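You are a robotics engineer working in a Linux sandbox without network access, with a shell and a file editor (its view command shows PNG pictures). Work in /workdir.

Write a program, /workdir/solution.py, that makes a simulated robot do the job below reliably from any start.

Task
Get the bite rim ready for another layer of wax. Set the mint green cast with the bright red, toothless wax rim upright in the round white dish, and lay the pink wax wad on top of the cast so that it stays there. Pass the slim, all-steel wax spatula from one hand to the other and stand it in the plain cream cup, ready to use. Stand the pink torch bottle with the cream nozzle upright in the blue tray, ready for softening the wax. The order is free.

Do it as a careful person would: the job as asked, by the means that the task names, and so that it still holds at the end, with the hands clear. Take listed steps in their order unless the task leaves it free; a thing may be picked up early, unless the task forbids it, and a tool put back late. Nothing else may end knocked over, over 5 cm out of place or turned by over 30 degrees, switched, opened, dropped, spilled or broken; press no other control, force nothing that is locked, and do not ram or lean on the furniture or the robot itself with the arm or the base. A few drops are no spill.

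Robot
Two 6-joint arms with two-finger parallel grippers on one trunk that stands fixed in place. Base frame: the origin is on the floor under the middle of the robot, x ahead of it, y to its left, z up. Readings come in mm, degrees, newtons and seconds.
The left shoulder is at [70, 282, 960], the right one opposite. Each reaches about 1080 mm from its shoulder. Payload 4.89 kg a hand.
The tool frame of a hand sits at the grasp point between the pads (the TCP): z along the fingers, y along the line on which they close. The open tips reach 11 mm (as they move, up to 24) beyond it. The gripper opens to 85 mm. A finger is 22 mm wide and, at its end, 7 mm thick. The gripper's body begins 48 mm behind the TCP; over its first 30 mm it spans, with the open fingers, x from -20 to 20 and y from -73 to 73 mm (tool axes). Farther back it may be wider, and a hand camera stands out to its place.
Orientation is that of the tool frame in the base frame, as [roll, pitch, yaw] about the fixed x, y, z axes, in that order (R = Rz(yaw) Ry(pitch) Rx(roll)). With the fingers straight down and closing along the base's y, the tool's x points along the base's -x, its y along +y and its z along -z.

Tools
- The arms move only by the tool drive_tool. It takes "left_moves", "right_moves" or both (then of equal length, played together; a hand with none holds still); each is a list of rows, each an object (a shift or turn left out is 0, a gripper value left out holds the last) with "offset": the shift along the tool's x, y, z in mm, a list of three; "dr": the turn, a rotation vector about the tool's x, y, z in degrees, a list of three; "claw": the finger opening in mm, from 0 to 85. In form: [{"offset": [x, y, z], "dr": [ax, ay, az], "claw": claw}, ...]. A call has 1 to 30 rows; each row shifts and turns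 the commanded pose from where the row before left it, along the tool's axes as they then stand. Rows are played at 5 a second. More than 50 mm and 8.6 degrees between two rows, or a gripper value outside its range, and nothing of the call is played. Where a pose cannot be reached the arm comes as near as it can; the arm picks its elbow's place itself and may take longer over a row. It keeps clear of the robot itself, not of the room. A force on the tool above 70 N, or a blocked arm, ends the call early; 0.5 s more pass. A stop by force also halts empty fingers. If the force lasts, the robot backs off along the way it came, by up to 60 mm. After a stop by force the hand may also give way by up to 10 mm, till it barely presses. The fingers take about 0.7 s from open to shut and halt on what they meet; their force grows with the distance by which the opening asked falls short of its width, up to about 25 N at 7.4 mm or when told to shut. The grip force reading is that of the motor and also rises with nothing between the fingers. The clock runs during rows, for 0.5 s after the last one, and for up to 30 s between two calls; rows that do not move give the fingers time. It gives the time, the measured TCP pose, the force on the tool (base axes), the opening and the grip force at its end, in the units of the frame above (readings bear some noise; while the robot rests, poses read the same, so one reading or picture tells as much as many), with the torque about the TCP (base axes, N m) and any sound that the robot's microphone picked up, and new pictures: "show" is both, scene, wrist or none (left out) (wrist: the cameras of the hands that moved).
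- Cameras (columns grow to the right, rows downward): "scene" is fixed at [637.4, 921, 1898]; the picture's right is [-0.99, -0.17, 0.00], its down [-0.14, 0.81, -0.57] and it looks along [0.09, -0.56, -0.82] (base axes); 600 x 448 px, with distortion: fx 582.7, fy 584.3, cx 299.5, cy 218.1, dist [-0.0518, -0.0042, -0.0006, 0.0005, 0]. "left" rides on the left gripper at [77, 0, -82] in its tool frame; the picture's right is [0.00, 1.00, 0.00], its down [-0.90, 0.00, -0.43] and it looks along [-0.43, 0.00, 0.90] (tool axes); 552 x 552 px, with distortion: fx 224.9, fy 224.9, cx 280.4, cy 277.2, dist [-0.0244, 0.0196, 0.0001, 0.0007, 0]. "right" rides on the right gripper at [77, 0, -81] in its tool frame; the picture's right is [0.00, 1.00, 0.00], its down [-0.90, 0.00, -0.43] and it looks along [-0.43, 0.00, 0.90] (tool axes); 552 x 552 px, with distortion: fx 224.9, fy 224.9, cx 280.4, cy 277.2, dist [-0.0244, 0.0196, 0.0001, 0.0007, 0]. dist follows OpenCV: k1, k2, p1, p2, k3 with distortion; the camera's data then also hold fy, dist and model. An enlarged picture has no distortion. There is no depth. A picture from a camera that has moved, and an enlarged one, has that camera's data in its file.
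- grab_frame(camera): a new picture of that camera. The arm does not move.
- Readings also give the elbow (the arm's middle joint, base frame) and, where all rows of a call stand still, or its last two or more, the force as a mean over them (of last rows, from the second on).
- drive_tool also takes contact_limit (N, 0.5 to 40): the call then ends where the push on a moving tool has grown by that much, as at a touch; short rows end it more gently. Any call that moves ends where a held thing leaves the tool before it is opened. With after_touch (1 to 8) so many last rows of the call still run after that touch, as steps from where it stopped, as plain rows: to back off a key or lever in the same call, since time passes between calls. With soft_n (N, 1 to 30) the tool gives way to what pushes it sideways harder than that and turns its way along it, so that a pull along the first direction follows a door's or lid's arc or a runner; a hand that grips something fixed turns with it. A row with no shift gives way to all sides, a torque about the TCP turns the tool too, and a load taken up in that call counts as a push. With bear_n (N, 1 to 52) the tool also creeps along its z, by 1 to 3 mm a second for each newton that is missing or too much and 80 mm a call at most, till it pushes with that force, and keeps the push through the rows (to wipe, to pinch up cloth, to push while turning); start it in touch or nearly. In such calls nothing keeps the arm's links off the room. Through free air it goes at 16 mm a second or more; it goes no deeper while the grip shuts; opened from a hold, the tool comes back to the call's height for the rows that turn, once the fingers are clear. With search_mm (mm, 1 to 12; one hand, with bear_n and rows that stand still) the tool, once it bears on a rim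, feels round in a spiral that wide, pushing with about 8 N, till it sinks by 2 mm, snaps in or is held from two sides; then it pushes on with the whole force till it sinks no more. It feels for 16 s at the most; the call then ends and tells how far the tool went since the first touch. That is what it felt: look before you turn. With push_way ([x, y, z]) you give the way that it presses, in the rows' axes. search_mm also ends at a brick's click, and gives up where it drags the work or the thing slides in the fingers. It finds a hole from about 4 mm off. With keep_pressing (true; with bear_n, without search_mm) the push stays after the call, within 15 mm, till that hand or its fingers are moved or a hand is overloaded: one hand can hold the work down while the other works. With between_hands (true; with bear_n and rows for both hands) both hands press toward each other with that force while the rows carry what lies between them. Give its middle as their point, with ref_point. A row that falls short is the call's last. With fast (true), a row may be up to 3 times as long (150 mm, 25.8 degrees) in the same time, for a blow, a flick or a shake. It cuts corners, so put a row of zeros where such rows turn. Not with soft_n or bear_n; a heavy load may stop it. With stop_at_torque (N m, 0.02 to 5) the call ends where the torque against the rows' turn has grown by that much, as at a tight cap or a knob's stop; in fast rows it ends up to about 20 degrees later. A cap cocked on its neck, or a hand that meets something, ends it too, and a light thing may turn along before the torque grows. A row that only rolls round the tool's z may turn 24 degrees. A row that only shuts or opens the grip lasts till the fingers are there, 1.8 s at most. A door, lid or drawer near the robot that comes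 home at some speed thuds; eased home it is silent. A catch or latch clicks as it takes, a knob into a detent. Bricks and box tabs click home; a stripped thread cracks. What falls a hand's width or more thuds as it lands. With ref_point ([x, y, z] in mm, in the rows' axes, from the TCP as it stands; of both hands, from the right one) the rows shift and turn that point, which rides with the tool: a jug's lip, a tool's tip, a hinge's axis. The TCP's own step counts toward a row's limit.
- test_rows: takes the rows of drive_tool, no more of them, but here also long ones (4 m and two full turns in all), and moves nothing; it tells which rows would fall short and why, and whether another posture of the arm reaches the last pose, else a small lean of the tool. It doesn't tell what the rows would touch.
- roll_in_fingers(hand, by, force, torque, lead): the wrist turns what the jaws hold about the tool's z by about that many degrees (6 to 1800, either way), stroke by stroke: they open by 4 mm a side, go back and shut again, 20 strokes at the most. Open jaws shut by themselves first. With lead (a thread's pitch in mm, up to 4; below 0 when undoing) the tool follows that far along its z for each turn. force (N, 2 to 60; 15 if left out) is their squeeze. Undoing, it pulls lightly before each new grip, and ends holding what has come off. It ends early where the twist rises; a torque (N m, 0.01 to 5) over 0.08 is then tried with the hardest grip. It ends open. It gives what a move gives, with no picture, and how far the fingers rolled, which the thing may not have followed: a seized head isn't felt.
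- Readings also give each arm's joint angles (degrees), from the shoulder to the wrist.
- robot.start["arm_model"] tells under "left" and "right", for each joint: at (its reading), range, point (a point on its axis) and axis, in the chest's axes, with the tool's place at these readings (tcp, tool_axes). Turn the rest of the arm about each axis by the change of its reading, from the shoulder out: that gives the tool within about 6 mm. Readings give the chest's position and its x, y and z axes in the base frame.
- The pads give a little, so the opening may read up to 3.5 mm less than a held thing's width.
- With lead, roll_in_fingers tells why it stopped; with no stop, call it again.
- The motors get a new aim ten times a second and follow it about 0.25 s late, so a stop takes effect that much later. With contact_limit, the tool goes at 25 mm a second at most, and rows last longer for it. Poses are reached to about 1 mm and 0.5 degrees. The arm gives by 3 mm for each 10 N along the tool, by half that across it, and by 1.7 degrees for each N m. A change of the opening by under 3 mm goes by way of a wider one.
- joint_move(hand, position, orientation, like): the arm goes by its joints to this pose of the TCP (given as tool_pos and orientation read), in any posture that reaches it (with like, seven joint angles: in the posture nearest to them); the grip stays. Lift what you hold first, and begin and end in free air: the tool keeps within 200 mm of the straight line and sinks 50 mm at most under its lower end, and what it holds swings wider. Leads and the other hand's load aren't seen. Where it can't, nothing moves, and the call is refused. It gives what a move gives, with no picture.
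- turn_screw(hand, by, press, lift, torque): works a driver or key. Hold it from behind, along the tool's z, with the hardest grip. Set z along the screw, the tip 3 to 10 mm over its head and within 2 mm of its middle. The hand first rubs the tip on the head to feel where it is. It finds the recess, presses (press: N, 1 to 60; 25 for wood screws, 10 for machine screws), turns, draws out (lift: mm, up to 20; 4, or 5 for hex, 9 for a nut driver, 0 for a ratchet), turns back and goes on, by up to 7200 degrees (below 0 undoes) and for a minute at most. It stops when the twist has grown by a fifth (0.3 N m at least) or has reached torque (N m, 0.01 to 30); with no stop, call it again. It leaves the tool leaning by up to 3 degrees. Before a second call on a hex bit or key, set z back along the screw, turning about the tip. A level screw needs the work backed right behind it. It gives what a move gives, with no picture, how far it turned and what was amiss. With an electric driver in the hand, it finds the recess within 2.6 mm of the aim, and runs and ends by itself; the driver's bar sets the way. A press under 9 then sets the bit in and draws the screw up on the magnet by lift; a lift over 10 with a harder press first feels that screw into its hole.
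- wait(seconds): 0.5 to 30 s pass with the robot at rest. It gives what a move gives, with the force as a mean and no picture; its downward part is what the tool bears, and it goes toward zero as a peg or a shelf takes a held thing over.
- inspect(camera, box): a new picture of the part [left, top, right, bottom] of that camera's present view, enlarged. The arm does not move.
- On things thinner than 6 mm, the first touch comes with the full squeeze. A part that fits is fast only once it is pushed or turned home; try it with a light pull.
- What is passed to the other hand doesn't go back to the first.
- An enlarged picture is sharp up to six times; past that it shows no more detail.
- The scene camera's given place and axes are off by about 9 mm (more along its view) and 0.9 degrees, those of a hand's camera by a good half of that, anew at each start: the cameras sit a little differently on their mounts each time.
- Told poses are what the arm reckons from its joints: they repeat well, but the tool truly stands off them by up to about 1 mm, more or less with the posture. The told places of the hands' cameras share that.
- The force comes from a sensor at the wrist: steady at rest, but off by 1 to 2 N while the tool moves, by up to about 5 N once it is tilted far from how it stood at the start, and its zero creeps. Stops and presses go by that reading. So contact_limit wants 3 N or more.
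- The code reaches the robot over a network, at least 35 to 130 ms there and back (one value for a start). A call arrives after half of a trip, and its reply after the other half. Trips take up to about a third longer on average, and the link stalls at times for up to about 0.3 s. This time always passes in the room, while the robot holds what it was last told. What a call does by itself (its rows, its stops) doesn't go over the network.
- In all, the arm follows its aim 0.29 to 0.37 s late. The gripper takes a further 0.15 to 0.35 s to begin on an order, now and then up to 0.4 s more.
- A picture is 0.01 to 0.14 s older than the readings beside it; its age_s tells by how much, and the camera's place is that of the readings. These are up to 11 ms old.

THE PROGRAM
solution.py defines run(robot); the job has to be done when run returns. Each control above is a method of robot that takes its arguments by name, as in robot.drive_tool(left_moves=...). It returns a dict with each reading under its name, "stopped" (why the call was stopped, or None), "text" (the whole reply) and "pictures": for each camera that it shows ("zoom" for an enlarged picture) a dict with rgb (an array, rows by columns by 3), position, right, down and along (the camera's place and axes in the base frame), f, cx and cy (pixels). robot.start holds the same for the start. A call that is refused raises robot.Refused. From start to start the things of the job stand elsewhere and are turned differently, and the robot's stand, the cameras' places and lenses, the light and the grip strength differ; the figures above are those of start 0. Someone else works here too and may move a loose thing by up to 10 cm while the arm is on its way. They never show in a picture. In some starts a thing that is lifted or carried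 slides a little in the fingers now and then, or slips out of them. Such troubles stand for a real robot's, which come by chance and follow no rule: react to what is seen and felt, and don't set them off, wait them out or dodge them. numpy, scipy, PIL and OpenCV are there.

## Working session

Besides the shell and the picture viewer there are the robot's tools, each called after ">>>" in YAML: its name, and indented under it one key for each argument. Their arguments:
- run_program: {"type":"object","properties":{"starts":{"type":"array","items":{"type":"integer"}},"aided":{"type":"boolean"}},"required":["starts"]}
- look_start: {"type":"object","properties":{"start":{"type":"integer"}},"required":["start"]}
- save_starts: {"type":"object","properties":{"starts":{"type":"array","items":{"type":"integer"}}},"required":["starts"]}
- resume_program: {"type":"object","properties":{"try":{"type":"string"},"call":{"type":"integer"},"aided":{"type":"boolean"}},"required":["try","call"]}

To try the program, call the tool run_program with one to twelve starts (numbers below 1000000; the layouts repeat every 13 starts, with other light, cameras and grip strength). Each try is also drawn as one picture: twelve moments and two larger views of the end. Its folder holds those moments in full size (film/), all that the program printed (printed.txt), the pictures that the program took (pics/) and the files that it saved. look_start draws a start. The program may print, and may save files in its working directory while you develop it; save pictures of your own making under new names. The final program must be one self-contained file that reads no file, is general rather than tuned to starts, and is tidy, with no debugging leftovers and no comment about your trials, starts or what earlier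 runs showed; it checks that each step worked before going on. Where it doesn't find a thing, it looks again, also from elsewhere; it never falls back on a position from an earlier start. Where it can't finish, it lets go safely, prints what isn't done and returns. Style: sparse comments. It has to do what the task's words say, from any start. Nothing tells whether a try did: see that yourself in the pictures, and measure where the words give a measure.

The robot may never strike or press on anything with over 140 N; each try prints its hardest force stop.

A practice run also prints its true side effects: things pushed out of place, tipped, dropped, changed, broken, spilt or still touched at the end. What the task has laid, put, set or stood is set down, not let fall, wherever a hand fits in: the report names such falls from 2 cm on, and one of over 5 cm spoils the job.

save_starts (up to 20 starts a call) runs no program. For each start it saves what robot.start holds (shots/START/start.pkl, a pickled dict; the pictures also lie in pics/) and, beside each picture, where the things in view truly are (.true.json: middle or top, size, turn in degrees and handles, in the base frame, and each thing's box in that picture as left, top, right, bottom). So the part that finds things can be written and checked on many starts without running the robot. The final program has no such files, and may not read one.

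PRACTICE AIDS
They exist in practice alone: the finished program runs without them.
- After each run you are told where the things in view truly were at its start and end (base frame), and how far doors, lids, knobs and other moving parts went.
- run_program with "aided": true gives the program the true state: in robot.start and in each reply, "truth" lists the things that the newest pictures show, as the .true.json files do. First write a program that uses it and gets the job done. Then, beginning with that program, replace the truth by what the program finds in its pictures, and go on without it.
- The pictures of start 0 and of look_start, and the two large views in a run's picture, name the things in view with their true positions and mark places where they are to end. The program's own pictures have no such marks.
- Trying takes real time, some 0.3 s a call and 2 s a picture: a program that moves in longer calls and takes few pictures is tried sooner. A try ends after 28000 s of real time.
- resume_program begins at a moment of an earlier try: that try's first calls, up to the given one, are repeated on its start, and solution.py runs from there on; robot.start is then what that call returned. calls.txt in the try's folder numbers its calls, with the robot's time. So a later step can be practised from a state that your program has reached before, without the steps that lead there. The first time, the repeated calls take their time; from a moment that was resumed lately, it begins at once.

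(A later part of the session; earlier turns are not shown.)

View /tmp/end_views.png

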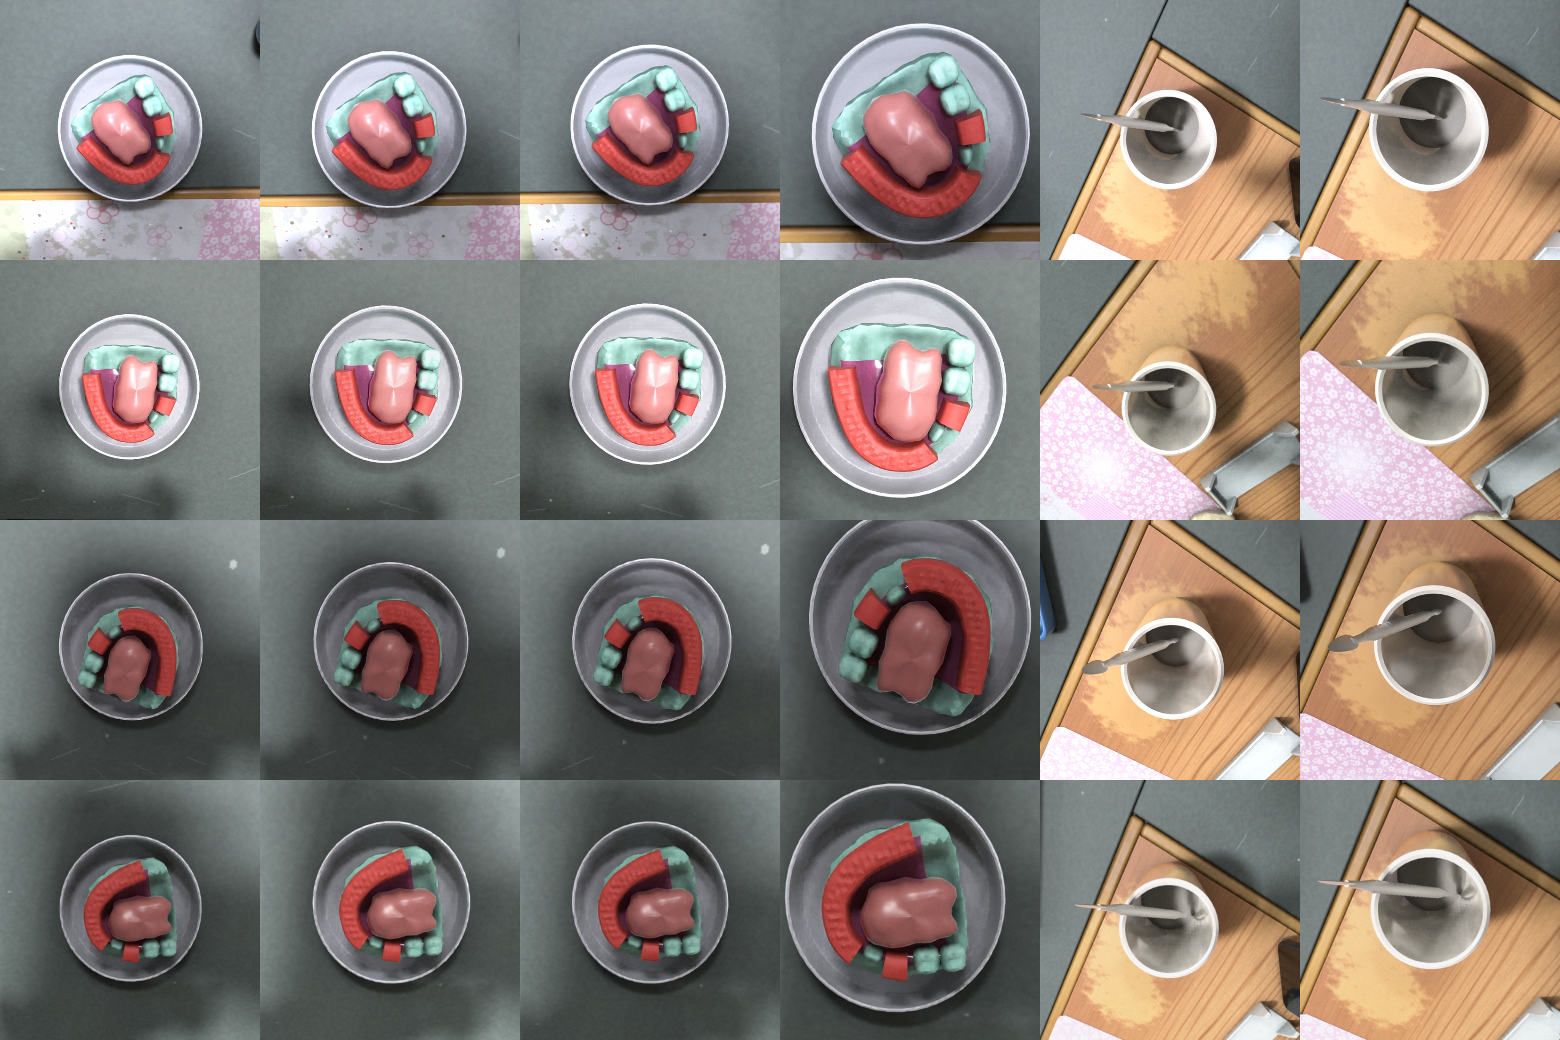

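>>> run_program:
  starts: [51,52,53,54,55,56,57,58,59,60,61,62]

```text
start 51: the program ran to its end; ended at 207 s after 144 calls; force stops 0; side effects: none; picture: runs/020_start51/film.png
truly, at the start (base frame, mm): mint cast with wax rim middle [830.0, 53.0, 766.0], turned 116.0 degrees; white plastic dish middle [705.0, -82.0, 758.0], turned 177.0 degrees; steel wax spatula middle [794.0, -163.0, 754.0], turned -88.0 degrees; instrument cup middle [800.0, 246.0, 798.0], turned -117.0 degrees; alcohol torch bottle middle [670.0, -330.0, 807.0], turned -90.0 degrees; finished tray top [611.0, 81.0, 754.0], turned -33.0 degrees; pink wax wad middle [686.0, -241.0, 760.0], turned 86.0 degrees; blue job tray middle [611.0, 81.0, 765.0], turned -33.0 degrees; torch head middle [670.0, -331.0, 828.0], turned -90.0 degrees; yellow note middle [942.0, 118.0, 1027.0], turned -90.0 degrees
truly, at the end (base frame, mm): mint cast with wax rim middle [701.0, -83.0, 769.0], turned 116.0 degrees; white plastic dish middle [705.0, -82.0, 758.0], turned 177.0 degrees; steel wax spatula middle [778.0, 248.0, 833.0], turned 0.0 degrees; instrument cup middle [800.0, 246.0, 798.0], turned -117.0 degrees; alcohol torch bottle middle [609.0, 82.0, 811.0], turned -97.0 degrees; finished tray top [611.0, 81.0, 754.0], turned -33.0 degrees; pink wax wad middle [694.0, -86.0, 778.0], turned 122.0 degrees; torch head middle [609.0, 81.0, 832.0], turned -97.0 degrees; white note middle [941.0, -287.0, 1012.0], turned -90.0 degrees
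truly, parts that move: tooth case lid turns from 0 (shut) to 150 (open) degrees: -0 at the start, -0 to -0 on the way, -0 at the end; tooth case lid turns from 0 (shut) to 150 (open) degrees: -0 at the start, -0 to -0 on the way, -0 at the end; tooth case lid turns from 0 (shut) to 150 (open) degrees: -0 at the start, -0 to -0 on the way, -0 at the end; tooth case lid turns from 0 (shut) to 150 (open) degrees: -0 at the start, -0 to -0 on the way, -0 at the end; tooth case lid turns from 0 (shut) to 150 (open) degrees: -0 at the start, -0 to -0 on the way, -0 at the end; tooth case lid turns from 0 (shut) to 150 (open) degrees: -0 at the start, -0 to -0 on the way, -0 at the end; tooth case lid turns from 0 (shut) to 150 (open) degrees: -0 at the start, -0 to -0 on the way, -0 at the end; tooth case lid turns from 0 (shut) to 150 (open) degrees: -0 at the start, -0 to -0 on the way, -0 at the end

start 52: the program ran to its end; ended at 218 s after 143 calls; force stops 0; side effects: none; picture: runs/020_start52/film.png
truly, at the start (base frame, mm): mint cast with wax rim middle [892.0, 110.0, 766.0], turned 91.0 degrees; white plastic dish middle [738.0, -51.0, 758.0], turned 146.0 degrees; steel wax spatula middle [934.0, -54.0, 754.0], turned -98.0 degrees; instrument cup middle [932.0, 310.0, 798.0], turned -179.0 degrees; alcohol torch bottle middle [770.0, -180.0, 807.0], turned -90.0 degrees; finished tray top [778.0, 438.0, 754.0], turned -95.0 degrees; pink wax wad middle [626.0, -101.0, 760.0], turned -95.0 degrees; torch head middle [770.0, -181.0, 828.0], turned -90.0 degrees; blue job tray middle [778.0, 438.0, 765.0], turned -95.0 degrees
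truly, at the end (base frame, mm): mint cast with wax rim middle [739.0, -53.0, 769.0], turned 90.0 degrees; white plastic dish middle [739.0, -52.0, 758.0], turned 147.0 degrees; steel wax spatula middle [909.0, 310.0, 833.0], turned -1.0 degrees; instrument cup middle [932.0, 310.0, 798.0], turned -179.0 degrees; alcohol torch bottle middle [778.0, 437.0, 811.0], turned -86.0 degrees; finished tray top [778.0, 438.0, 754.0], turned -95.0 degrees; pink wax wad middle [733.0, -53.0, 779.0], turned -88.0 degrees; torch head middle [778.0, 436.0, 832.0], turned -86.0 degrees; blue job tray middle [778.0, 438.0, 765.0], turned -95.0 degrees
truly, parts that move: tooth case lid turns from 0 (shut) to 150 (open) degrees: -0 at the start, -0 to -0 on the way, -0 at the end; tooth case lid turns from 0 (shut) to 150 (open) degrees: -0 at the start, -0 to -0 on the way, -0 at the end; tooth case lid turns from 0 (shut) to 150 (open) degrees: -0 at the start, -0 to -0 on the way, -0 at the end; tooth case lid turns from 0 (shut) to 150 (open) degrees: -0 at the start, -0 to -0 on the way, -0 at the end; tooth case lid turns from 0 (shut) to 150 (open) degrees: -0 at the start, -0 to -0 on the way, -0 at the end; tooth case lid turns from 0 (shut) to 150 (open) degrees: -0 at the start, -0 to -0 on the way, -0 at the end; tooth case lid turns from 0 (shut) to 150 (open) degrees: -0 at the start, -0 to -0 on the way, -0 at the end; tooth case lid turns from 0 (shut) to 150 (open) degrees: -0 at the start, -0 to -0 on the way, -0 at the end

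start 53: the program ran to its end; ended at 227 s after 143 calls; force stops 0; side effects: none; picture: runs/020_start53/film.png
truly, at the start (base frame, mm): mint cast with wax rim middle [842.0, 174.0, 766.0], turned -19.0 degrees; white plastic dish middle [678.0, 60.0, 758.0], turned -166.0 degrees; steel wax spatula middle [875.0, -119.0, 754.0], turned -85.0 degrees; instrument cup middle [833.0, 371.0, 798.0], turned 156.0 degrees; alcohol torch bottle middle [720.0, -180.0, 807.0], turned -90.0 degrees; finished tray top [628.0, 303.0, 754.0], turned 68.0 degrees; pink wax wad middle [616.0, -71.0, 760.0], turned 60.0 degrees; torch head middle [720.0, -181.0, 828.0], turned -90.0 degrees; blue job tray middle [628.0, 303.0, 765.0], turned 68.0 degrees
truly, at the end (base frame, mm): mint cast with wax rim middle [677.0, 60.0, 769.0], turned -19.0 degrees; white plastic dish middle [678.0, 60.0, 758.0], turned -165.0 degrees; steel wax spatula middle [811.0, 370.0, 832.0], turned 0.0 degrees; instrument cup middle [833.0, 371.0, 798.0], turned 156.0 degrees; alcohol torch bottle middle [627.0, 304.0, 811.0], turned -87.0 degrees; finished tray top [628.0, 303.0, 754.0], turned 68.0 degrees; pink wax wad middle [679.0, 66.0, 778.0], turned -17.0 degrees; torch head middle [627.0, 303.0, 832.0], turned -87.0 degrees; blue job tray middle [628.0, 303.0, 765.0], turned 68.0 degrees
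truly, parts that move: tooth case lid turns from 0 (shut) to 150 (open) degrees: -0 at the start, -0 to -0 on the way, -0 at the end; tooth case lid turns from 0 (shut) to 150 (open) degrees: -0 at the start, -0 to -0 on the way, -0 at the end; tooth case lid turns from 0 (shut) to 150 (open) degrees: -0 at the start, -0 to -0 on the way, -0 at the end; tooth case lid turns from 0 (shut) to 150 (open) degrees: -0 at the start, -0 to -0 on the way, -0 at the end; tooth case lid turns from 0 (shut) to 150 (open) degrees: -0 at the start, -0 to -0 on the way, -0 at the end; tooth case lid turns from 0 (shut) to 150 (open) degrees: -0 at the start, -0 to -0 on the way, -0 at the end; tooth case lid turns from 0 (shut) to 150 (open) degrees: -0 at the start, -0 to -0 on the way, -0 at the end; tooth case lid turns from 0 (shut) to 150 (open) degrees: -0 at the start, -0 to -0 on the way, -0 at the end

start 54: the program ran to its end; ended at 226 s after 153 calls; force stops 0; side effects: none; picture: runs/020_start54/film.png
truly, at the start (base frame, mm): mint cast with wax rim middle [839.0, 86.0, 766.0], turned -23.0 degrees; white plastic dish middle [690.0, -2.0, 758.0], turned -46.0 degrees; steel wax spatula middle [869.0, -74.0, 754.0], turned -75.0 degrees; instrument cup middle [892.0, 296.0, 798.0], turned 14.0 degrees; alcohol torch bottle middle [720.0, -180.0, 807.0], turned -90.0 degrees; finished tray top [646.0, 330.0, 754.0], turned 77.0 degrees; pink wax wad middle [557.0, 37.0, 760.0], turned 132.0 degrees; torch head middle [720.0, -181.0, 828.0], turned -90.0 degrees; blue job tray middle [646.0, 330.0, 765.0], turned 77.0 degrees
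truly, at the end (base frame, mm): mint cast with wax rim middle [689.0, 0.0, 769.0], turned -20.0 degrees; white plastic dish middle [690.0, -2.0, 758.0], turned -46.0 degrees; steel wax spatula middle [871.0, 296.0, 832.0], turned 1.0 degrees; instrument cup middle [892.0, 296.0, 798.0], turned 14.0 degrees; alcohol torch bottle middle [646.0, 334.0, 811.0], turned -89.0 degrees; finished tray top [646.0, 330.0, 754.0], turned 77.0 degrees; pink wax wad middle [692.0, 6.0, 778.0], turned 156.0 degrees; torch head middle [646.0, 333.0, 832.0], turned -89.0 degrees; blue job tray middle [646.0, 330.0, 765.0], turned 77.0 degrees
truly, parts that move: tooth case lid turns from 0 (shut) to 150 (open) degrees: -0 at the start, -0 to -0 on the way, -0 at the end; tooth case lid turns from 0 (shut) to 150 (open) degrees: -0 at the start, -0 to -0 on the way, -0 at the end; tooth case lid turns from 0 (shut) to 150 (open) degrees: -0 at the start, -0 to -0 on the way, -0 at the end; tooth case lid turns from 0 (shut) to 150 (open) degrees: -0 at the start, -0 to -0 on the way, -0 at the end; tooth case lid turns from 0 (shut) to 150 (open) degrees: -0 at the start, -0 to -0 on the way, -0 at the end; tooth case lid turns from 0 (shut) to 150 (open) degrees: -0 at the start, -0 to -0 on the way, -0 at the end; tooth case lid turns from 0 (shut) to 150 (open) degrees: -0 at the start, -0 to -0 on the way, -0 at the end
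wad: the wad is not where it was last seen

start 55: the program ran to its end; ended at 215 s after 143 calls; force stops 0; side effects: none; picture: runs/020_start55/film.png
truly, at the start (base frame, mm): mint cast with wax rim middle [827.0, 171.0, 766.0], turned 20.0 degrees; white plastic dish middle [518.0, 51.0, 758.0], turned -7.0 degrees; steel wax spatula middle [800.0, -53.0, 754.0], turned -79.0 degrees; instrument cup middle [795.0, 423.0, 798.0], turned -171.0 degrees; alcohol torch bottle middle [670.0, -130.0, 807.0], turned -90.0 degrees; finished tray top [577.0, 403.0, 754.0], turned -51.0 degrees; pink wax wad middle [722.0, 34.0, 760.0], turned 113.0 degrees; torch head middle [670.0, -131.0, 828.0], turned -90.0 degrees; blue job tray middle [577.0, 403.0, 765.0], turned -51.0 degrees; white note middle [941.0, -87.0, 1012.0], turned -90.0 degrees; yellow note middle [942.0, 318.0, 1027.0], turned -90.0 degrees
truly, at the end (base frame, mm): mint cast with wax rim middle [518.0, 50.0, 769.0], turned 20.0 degrees; white plastic dish middle [518.0, 51.0, 758.0], turned -7.0 degrees; steel wax spatula middle [774.0, 422.0, 832.0], turned 4.0 degrees; instrument cup middle [795.0, 423.0, 798.0], turned -171.0 degrees; alcohol torch bottle middle [577.0, 404.0, 811.0], turned -90.0 degrees; finished tray top [577.0, 403.0, 754.0], turned -51.0 degrees; pink wax wad middle [515.0, 54.0, 779.0], turned 25.0 degrees; torch head middle [577.0, 403.0, 832.0], turned -90.0 degrees; blue job tray middle [577.0, 403.0, 765.0], turned -51.0 degrees; yellow note middle [942.0, 318.0, 1027.0], turned -90.0 degrees
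truly, parts that move: tooth case lid turns from 0 (shut) to 150 (open) degrees: -0 at the start, -0 to -0 on the way, -0 at the end; tooth case lid turns from 0 (shut) to 150 (open) degrees: -0 at the start, -0 to -0 on the way, -0 at the end; tooth case lid turns from 0 (shut) to 150 (open) degrees: -0 at the start, -0 to -0 on the way, -0 at the end; tooth case lid turns from 0 (shut) to 150 (open) degrees: -0 at the start, -0 to -0 on the way, -0 at the end; tooth case lid turns from 0 (shut) to 150 (open) degrees: -0 at the start, -0 to -0 on the way, -0 at the end; tooth case lid turns from 0 (shut) to 150 (open) degrees: -0 at the start, -0 to -0 on the way, -0 at the end; tooth case lid turns from 0 (shut) to 150 (open) degrees: -0 at the start, -0 to -0 on the way, -0 at the end; tooth case lid turns from 0 (shut) to 150 (open) degrees: -0 at the start, -0 to -0 on the way, -0 at the end

start 56: the program ran to its end; ended at 221 s after 142 calls; force stops 0; side effects: none; picture: runs/020_start56/film.png
truly, at the start (base frame, mm): mint cast with wax rim middle [862.0, 56.0, 766.0], turned -12.0 degrees; white plastic dish middle [517.0, -292.0, 758.0], turned -96.0 degrees; steel wax spatula middle [809.0, -211.0, 754.0], turned -117.0 degrees; instrument cup middle [864.0, 160.0, 798.0], turned 62.0 degrees; alcohol torch bottle middle [670.0, -330.0, 807.0], turned -90.0 degrees; finished tray top [622.0, 289.0, 754.0], turned -101.0 degrees; pink wax wad middle [763.0, -359.0, 760.0], turned 60.0 degrees; torch head middle [670.0, -331.0, 828.0], turned -90.0 degrees; yellow note middle [942.0, 118.0, 1027.0], turned -90.0 degrees; blue job tray middle [622.0, 289.0, 765.0], turned -101.0 degrees; beige note middle [943.0, 3.0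, 1012.0], turned -90.0 degrees
truly, at the end (base frame, mm): mint cast with wax rim middle [521.0, -291.0, 769.0], turned -14.0 degrees; white plastic dish middle [517.0, -293.0, 758.0], turned -96.0 degrees; steel wax spatula middle [843.0, 162.0, 832.0], turned 2.0 degrees; instrument cup middle [864.0, 160.0, 798.0], turned 62.0 degrees; alcohol torch bottle middle [624.0, 289.0, 811.0], turned -90.0 degrees; finished tray top [622.0, 289.0, 754.0], turned -101.0 degrees; pink wax wad middle [521.0, -286.0, 779.0], turned -10.0 degrees; torch head middle [624.0, 288.0, 832.0], turned -90.0 degrees; blue job tray middle [622.0, 289.0, 765.0], turned -101.0 degrees; white note middle [941.0, -287.0, 1012.0], turned -90.0 degrees
truly, parts that move: tooth case lid turns from 0 (shut) to 150 (open) degrees: -0 at the start, -0 to -0 on the way, -0 at the end; tooth case lid turns from 0 (shut) to 150 (open) degrees: -0 at the start, -0 to -0 on the way, -0 at the end; tooth case lid turns from 0 (shut) to 150 (open) degrees: -0 at the start, -0 to -0 on the way, -0 at the end; tooth case lid turns from 0 (shut) to 150 (open) degrees: -0 at the start, -0 to -0 on the way, -0 at the end; tooth case lid turns from 0 (shut) to 150 (open) degrees: -0 at the start, -0 to -0 on the way, -0 at the end; tooth case lid turns from 0 (shut) to 150 (open) degrees: -0 at the start, -0 to -0 on the way, -0 at the end; tooth case lid turns from 0 (shut) to 150 (open) degrees: -0 at the start, -0 to -0 on the way, -0 at the end; tooth case lid turns from 0 (shut) to 150 (open) degrees: -0 at the start, -0 to -0 on the way, -0 at the end

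start 57: the program ran to its end; ended at 207 s after 142 calls; force stops 0; side effects: none; picture: runs/020_start57/film.png
truly, at the start (base frame, mm): mint cast with wax rim middle [891.0, 216.0, 766.0], turned -107.0 degrees; white plastic dish middle [721.0, 145.0, 758.0], turned -74.0 degrees; steel wax spatula middle [882.0, -26.0, 754.0], turned 92.0 degrees; instrument cup middle [918.0, 431.0, 798.0], turned -112.0 degrees; alcohol torch bottle middle [770.0, -130.0, 807.0], turned -90.0 degrees; finished tray top [740.0, 419.0, 754.0], turned -57.0 degrees; pink wax wad middle [600.0, 104.0, 760.0], turned 21.0 degrees; torch head middle [770.0, -131.0, 828.0], turned -90.0 degrees; blue job tray middle [740.0, 419.0, 765.0], turned -57.0 degrees
truly, at the end (base frame, mm): mint cast with wax rim middle [722.0, 144.0, 769.0], turned -110.0 degrees; white plastic dish middle [721.0, 145.0, 758.0], turned -74.0 degrees; steel wax spatula middle [896.0, 431.0, 833.0], turned 178.0 degrees; instrument cup middle [918.0, 431.0, 798.0], turned -112.0 degrees; alcohol torch bottle middle [739.0, 418.0, 811.0], turned -90.0 degrees; finished tray top [740.0, 419.0, 754.0], turned -57.0 degrees; pink wax wad middle [727.0, 141.0, 779.0], turned 69.0 degrees; torch head middle [739.0, 416.0, 832.0], turned -90.0 degrees; blue job tray middle [740.0, 419.0, 765.0], turned -57.0 degrees
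truly, parts that move: tooth case lid turns from 0 (shut) to 150 (open) degrees: -0 at the start, -0 to -0 on the way, -0 at the end; tooth case lid turns from 0 (shut) to 150 (open) degrees: -0 at the start, -0 to -0 on the way, -0 at the end; tooth case lid turns from 0 (shut) to 150 (open) degrees: -0 at the start, -0 to -0 on the way, -0 at the end; tooth case lid turns from 0 (shut) to 150 (open) degrees: -0 at the start, -0 to -0 on the way, -0 at the end; tooth case lid turns from 0 (shut) to 150 (open) degrees: -0 at the start, -0 to -0 on the way, -0 at the end; tooth case lid turns from 0 (shut) to 150 (open) degrees: -0 at the start, -0 to -0 on the way, -0 at the end; tooth case lid turns from 0 (shut) to 150 (open) degrees: -0 at the start, -0 to -0 on the way, -0 at the end; tooth case lid turns from 0 (shut) to 150 (open) degrees: -0 at the start, -0 to -0 on the way, -0 at the end

start 58: the program ran to its end; ended at 227 s after 143 calls; force stops 0; side effects: none; picture: runs/020_start58/film.png
truly, at the start (base frame, mm): mint cast with wax rim middle [787.0, 204.0, 766.0], turned -88.0 degrees; white plastic dish middle [527.0, 8.0, 758.0], turned -128.0 degrees; steel wax spatula middle [738.0, -69.0, 754.0], turned 84.0 degrees; instrument cup middle [749.0, 384.0, 798.0], turned 141.0 degrees; alcohol torch bottle middle [620.0, -180.0, 807.0], turned -90.0 degrees; finished tray top [561.0, 304.0, 754.0], turned -47.0 degrees; pink wax wad middle [527.0, -150.0, 760.0], turned 114.0 degrees; yellow note middle [892.0, 268.0, 1027.0], turned -90.0 degrees; torch head middle [620.0, -181.0, 828.0], turned -90.0 degrees; beige note middle [893.0, 153.0, 1012.0], turned -90.0 degrees; cream note middle [885.0, 72.0, 1012.0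], turned -90.0 degrees; blue job tray middle [561.0, 304.0, 765.0], turned -47.0 degrees; yellow study cast middle [987.0, 170.0, 1074.0], turned -100.0 degrees; white note middle [891.0, -137.0, 1012.0], turned -90.0 degrees; black phone middle [913.0, 420.0, 829.0], turned -46.0 degrees; blue study cast middle [987.0, 80.0, 1071.0], turned -88.0 degrees
truly, at the end (base frame, mm): mint cast with wax rim middle [530.0, 8.0, 769.0], turned -93.0 degrees; white plastic dish middle [527.0, 8.0, 758.0], turned -128.0 degrees; steel wax spatula middle [727.0, 385.0, 833.0], turned 179.0 degrees; instrument cup middle [749.0, 384.0, 798.0], turned 141.0 degrees; alcohol torch bottle middle [562.0, 303.0, 811.0], turned -90.0 degrees; finished tray top [561.0, 304.0, 754.0], turned -47.0 degrees; pink wax wad middle [536.0, 7.0, 779.0], turned 85.0 degrees; torch head middle [562.0, 302.0, 832.0], turned -90.0 degrees; blue job tray middle [561.0, 304.0, 765.0], turned -47.0 degrees; yellow note middle [892.0, 268.0, 1027.0], turned -90.0 degrees; beige note middle [893.0, 153.0, 1012.0], turned -90.0 degrees; white note middle [891.0, -137.0, 1012.0], turned -90.0 degrees; black phone middle [913.0, 420.0, 829.0], turned -46.0 degrees
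truly, parts that move: tooth case lid turns from 0 (shut) to 150 (open) degrees: -0 at the start, -0 to -0 on the way, -0 at the end; tooth case lid turns from 0 (shut) to 150 (open) degrees: -0 at the start, -0 to -0 on the way, -0 at the end; tooth case lid turns from 0 (shut) to 150 (open) degrees: -0 at the start, -0 to -0 on the way, -0 at the end; tooth case lid turns from 0 (shut) to 150 (open) degrees: -0 at the start, -0 to -0 on the way, -0 at the end; tooth case lid turns from 0 (shut) to 150 (open) degrees: -0 at the start, -0 to -0 on the way, -0 at the end; tooth case lid turns from 0 (shut) to 150 (open) degrees: -0 at the start, -0 to -0 on the way, -0 at the end; tooth case lid turns from 0 (shut) to 150 (open) degrees: -0 at the start, -0 to -0 on the way, -0 at the end; tooth case lid turns from 0 (shut) to 150 (open) degrees: -0 at the start, -0 to -0 on the way, -0 at the end

start 59: the program ran to its end; ended at 236 s after 158 calls; force stops 0; side effects: none; picture: runs/020_start59/film.png
truly, at the start (base frame, mm): mint cast with wax rim middle [887.0, 22.0, 766.0], turned -106.0 degrees; white plastic dish middle [632.0, -99.0, 758.0], turned -49.0 degrees; steel wax spatula middle [827.0, -226.0, 754.0], turned 94.0 degrees; instrument cup middle [792.0, 187.0, 798.0], turned -140.0 degrees; alcohol torch bottle middle [670.0, -330.0, 807.0], turned -90.0 degrees; finished tray top [588.0, 95.0, 754.0], turned 136.0 degrees; pink wax wad middle [626.0, -227.0, 760.0], turned 14.0 degrees; torch head middle [670.0, -331.0, 828.0], turned -90.0 degrees; white note middle [941.0, -287.0, 1012.0], turned -90.0 degrees; blue job tray middle [588.0, 95.0, 765.0], turned 136.0 degrees; cream note middle [935.0, -78.0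, 1012.0], turned -90.0 degrees; wax sheet box middle [1050.0, -350.0, 1101.0], turned -87.0 degrees; wax sheet box middle [1050.0, -350.0, 1073.0], turned -90.0 degrees; yellow note middle [942.0, 118.0, 1027.0], turned -90.0 degrees
truly, at the end (base frame, mm): mint cast with wax rim middle [633.0, -99.0, 769.0], turned -106.0 degrees; white plastic dish middle [632.0, -99.0, 758.0], turned -48.0 degrees; steel wax spatula middle [771.0, 190.0, 833.0], turned 177.0 degrees; instrument cup middle [792.0, 187.0, 798.0], turned -140.0 degrees; alcohol torch bottle middle [581.0, 92.0, 811.0], turned -95.0 degrees; finished tray top [588.0, 95.0, 754.0], turned 136.0 degrees; pink wax wad middle [639.0, -100.0, 779.0], turned 77.0 degrees; torch head middle [581.0, 91.0, 832.0], turned -95.0 degrees; white note middle [941.0, -287.0, 1012.0], turned -90.0 degrees; blue job tray middle [588.0, 95.0, 765.0], turned 136.0 degrees
truly, parts that move: tooth case lid turns from 0 (shut) to 150 (open) degrees: -0 at the start, -0 to -0 on the way, -0 at the end; tooth case lid turns from 0 (shut) to 150 (open) degrees: -0 at the start, -0 to -0 on the way, -0 at the end; tooth case lid turns from 0 (shut) to 150 (open) degrees: -0 at the start, -0 to -0 on the way, -0 at the end; tooth case lid turns from 0 (shut) to 150 (open) degrees: -0 at the start, -0 to -0 on the way, -0 at the end; tooth case lid turns from 0 (shut) to 150 (open) degrees: -0 at the start, -0 to -0 on the way, -0 at the end; tooth case lid turns from 0 (shut) to 150 (open) degrees: -0 at the start, -0 to -0 on the way, -0 at the end; tooth case lid turns from 0 (shut) to 150 (open) degrees: -0 at the start, -0 to -0 on the way, -0 at the end; tooth case lid turns from 0 (shut) to 150 (open) degrees: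 -0 at the start, -0 to -0 on the way, -0 at the end
torch: the torch does not sit in the fingers as it was taken

start 60: the program ran to its end; ended at 231 s after 151 calls; force stops 0; side effects: none; picture: runs/020_start60/film.png
truly, at the start (base frame, mm): mint cast with wax rim middle [950.0, 223.0, 766.0], turned 12.0 degrees; white plastic dish middle [671.0, 110.0, 758.0], turned 92.0 degrees; steel wax spatula middle [922.0, -79.0, 754.0], turned 106.0 degrees; instrument cup middle [907.0, 458.0, 798.0], turned 71.0 degrees; alcohol torch bottle middle [770.0, -130.0, 807.0], turned -90.0 degrees; finished tray top [731.0, 428.0, 754.0], turned -74.0 degrees; pink wax wad middle [766.0, 29.0, 760.0], turned -176.0 degrees; torch head middle [770.0, -131.0, 828.0], turned -90.0 degrees; blue job tray middle [731.0, 428.0, 765.0], turned -74.0 degrees
truly, at the end (base frame, mm): mint cast with wax rim middle [670.0, 112.0, 769.0], turned 12.0 degrees; white plastic dish middle [670.0, 109.0, 758.0], turned 92.0 degrees; steel wax spatula middle [886.0, 461.0, 832.0], turned 180.0 degrees; instrument cup middle [907.0, 458.0, 798.0], turned 71.0 degrees; alcohol torch bottle middle [733.0, 428.0, 811.0], turned -89.0 degrees; finished tray top [731.0, 428.0, 754.0], turned -74.0 degrees; pink wax wad middle [670.0, 118.0, 778.0], turned -161.0 degrees; torch head middle [733.0, 427.0, 832.0], turned -89.0 degrees; blue job tray middle [731.0, 428.0, 765.0], turned -74.0 degrees
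truly, parts that move: tooth case lid turns from 0 (shut) to 150 (open) degrees: -0 at the start, -0 to -0 on the way, -0 at the end; tooth case lid turns from 0 (shut) to 150 (open) degrees: -0 at the start, -0 to -0 on the way, -0 at the end; tooth case lid turns from 0 (shut) to 150 (open) degrees: -0 at the start, -0 to -0 on the way, -0 at the end; tooth case lid turns from 0 (shut) to 150 (open) degrees: -0 at the start, -0 to -0 on the way, -0 at the end; tooth case lid turns from 0 (shut) to 150 (open) degrees: -0 at the start, -0 to -0 on the way, -0 at the end; tooth case lid turns from 0 (shut) to 150 (open) degrees: -0 at the start, -0 to -0 on the way, -0 at the end; tooth case lid turns from 0 (shut) to 150 (open) degrees: -0 at the start, -0 to -0 on the way, -0 at the end; tooth case lid turns from 0 (shut) to 150 (open) degrees: -0 at the start, -0 to -0 on the way, -0 at the end
wad: the wad is not where it was last seen

start 61: the program ran to its end; ended at 224 s after 145 calls; force stops 0; side effects: none; picture: runs/020_start61/film.png
truly, at the start (base frame, mm): mint cast with wax rim middle [890.0, 85.0, 766.0], turned -159.0 degrees; white plastic dish middle [620.0, -134.0, 758.0], turned 123.0 degrees; steel wax spatula middle [862.0, -140.0, 754.0], turned -93.0 degrees; instrument cup middle [876.0, 240.0, 798.0], turned -16.0 degrees; alcohol torch bottle middle [720.0, -280.0, 807.0], turned -90.0 degrees; finished tray top [706.0, 186.0, 754.0], turned -46.0 degrees; pink wax wad middle [843.0, -325.0, 760.0], turned 105.0 degrees; torch head middle [720.0, -281.0, 828.0], turned -90.0 degrees; white note middle [991.0, -238.0, 1012.0], turned -90.0 degrees; blue job tray middle [706.0, 186.0, 765.0], turned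 -46.0 degrees; cream note middle [985.0, -28.0, 1012.0], turned -90.0 degrees; red wax strip middle [952.0, -259.0, 753.0], turned -90.0 degrees; wick holder middle [965.0, -119.0, 777.0], turned -90.0 degrees
truly, at the end (base frame, mm): mint cast with wax rim middle [621.0, -134.0, 769.0], turned -160.0 degrees; white plastic dish middle [620.0, -134.0, 758.0], turned 123.0 degrees; steel wax spatula middle [855.0, 241.0, 832.0], turned 3.0 degrees; instrument cup middle [876.0, 240.0, 798.0], turned -16.0 degrees; alcohol torch bottle middle [708.0, 187.0, 811.0], turned -91.0 degrees; finished tray top [706.0, 186.0, 754.0], turned -46.0 degrees; pink wax wad middle [623.0, -138.0, 779.0], turned 25.0 degrees; torch head middle [708.0, 186.0, 832.0], turned -91.0 degrees; blue job tray middle [706.0, 186.0, 765.0], turned -46.0 degrees
truly, parts that move: tooth case lid turns from 0 (shut) to 150 (open) degrees: -0 at the start, -0 to -0 on the way, -0 at the end; tooth case lid turns from 0 (shut) to 150 (open) degrees: -0 at the start, -0 to -0 on the way, -0 at the end; tooth case lid turns from 0 (shut) to 150 (open) degrees: -0 at the start, -0 to -0 on the way, -0 at the end; tooth case lid turns from 0 (shut) to 150 (open) degrees: -0 at the start, -0 to -0 on the way, -0 at the end; tooth case lid turns from 0 (shut) to 150 (open) degrees: -0 at the start, -0 to -0 on the way, -0 at the end; tooth case lid turns from 0 (shut) to 150 (open) degrees: -0 at the start, -0 to -0 on the way, -0 at the end; tooth case lid turns from 0 (shut) to 150 (open) degrees: -0 at the start, -0 to -0 on the way, -0 at the end; tooth case lid turns from 0 (shut) to 150 (open) degrees: -0 at the start, -0 to -0 on the way, -0 at the end

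start 62: the program ran to its end; ended at 219 s after 150 calls; force stops 0; side effects: none; picture: runs/020_start62/film.png
truly, at the start (base frame, mm): mint cast with wax rim middle [943.0, 52.0, 766.0], turned 165.0 degrees; white plastic dish middle [695.0, -12.0, 758.0], turned 57.0 degrees; steel wax spatula middle [959.0, -153.0, 754.0], turned 65.0 degrees; instrument cup middle [967.0, 349.0, 798.0], turned 165.0 degrees; alcohol torch bottle middle [820.0, -230.0, 807.0], turned -90.0 degrees; finished tray top [769.0, 334.0, 754.0], turned 132.0 degrees; pink wax wad middle [816.0, -127.0, 760.0], turned -59.0 degrees; blue job tray middle [769.0, 334.0, 765.0], turned 132.0 degrees; torch head middle [820.0, -231.0, 828.0], turned -90.0 degrees
truly, at the end (base frame, mm): mint cast with wax rim middle [697.0, -11.0, 769.0], turned 160.0 degrees; white plastic dish middle [695.0, -12.0, 758.0], turned 57.0 degrees; steel wax spatula middle [945.0, 349.0, 833.0], turned -177.0 degrees; instrument cup middle [967.0, 349.0, 798.0], turned 165.0 degrees; alcohol torch bottle middle [770.0, 335.0, 811.0], turned -89.0 degrees; finished tray top [769.0, 334.0, 754.0], turned 132.0 degrees; pink wax wad middle [695.0, -17.0, 779.0], turned -15.0 degrees; torch head middle [770.0, 334.0, 832.0], turned -89.0 degrees; blue job tray middle [769.0, 334.0, 765.0], turned 132.0 degrees
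truly, parts that move: tooth case lid turns from 0 (shut) to 150 (open) degrees: -0 at the start, -0 to -0 on the way, -0 at the end; tooth case lid turns from 0 (shut) to 150 (open) degrees: -0 at the start, -0 to -0 on the way, -0 at the end; tooth case lid turns from 0 (shut) to 150 (open) degrees: -0 at the start, -0 to -0 on the way, -0 at the end; tooth case lid turns from 0 (shut) to 150 (open) degrees: -0 at the start, -0 to -0 on the way, -0 at the end; tooth case lid turns from 0 (shut) to 150 (open) degrees: -0 at the start, -0 to -0 on the way, -0 at the end; tooth case lid turns from 0 (shut) to 150 (open) degrees: -0 at the start, -0 to -0 on the way, -0 at the end; lighter button slides from 0 (shut) to 4 (open) mm: -0 at the start, -0 to -0 on the way, -0 at the end
```

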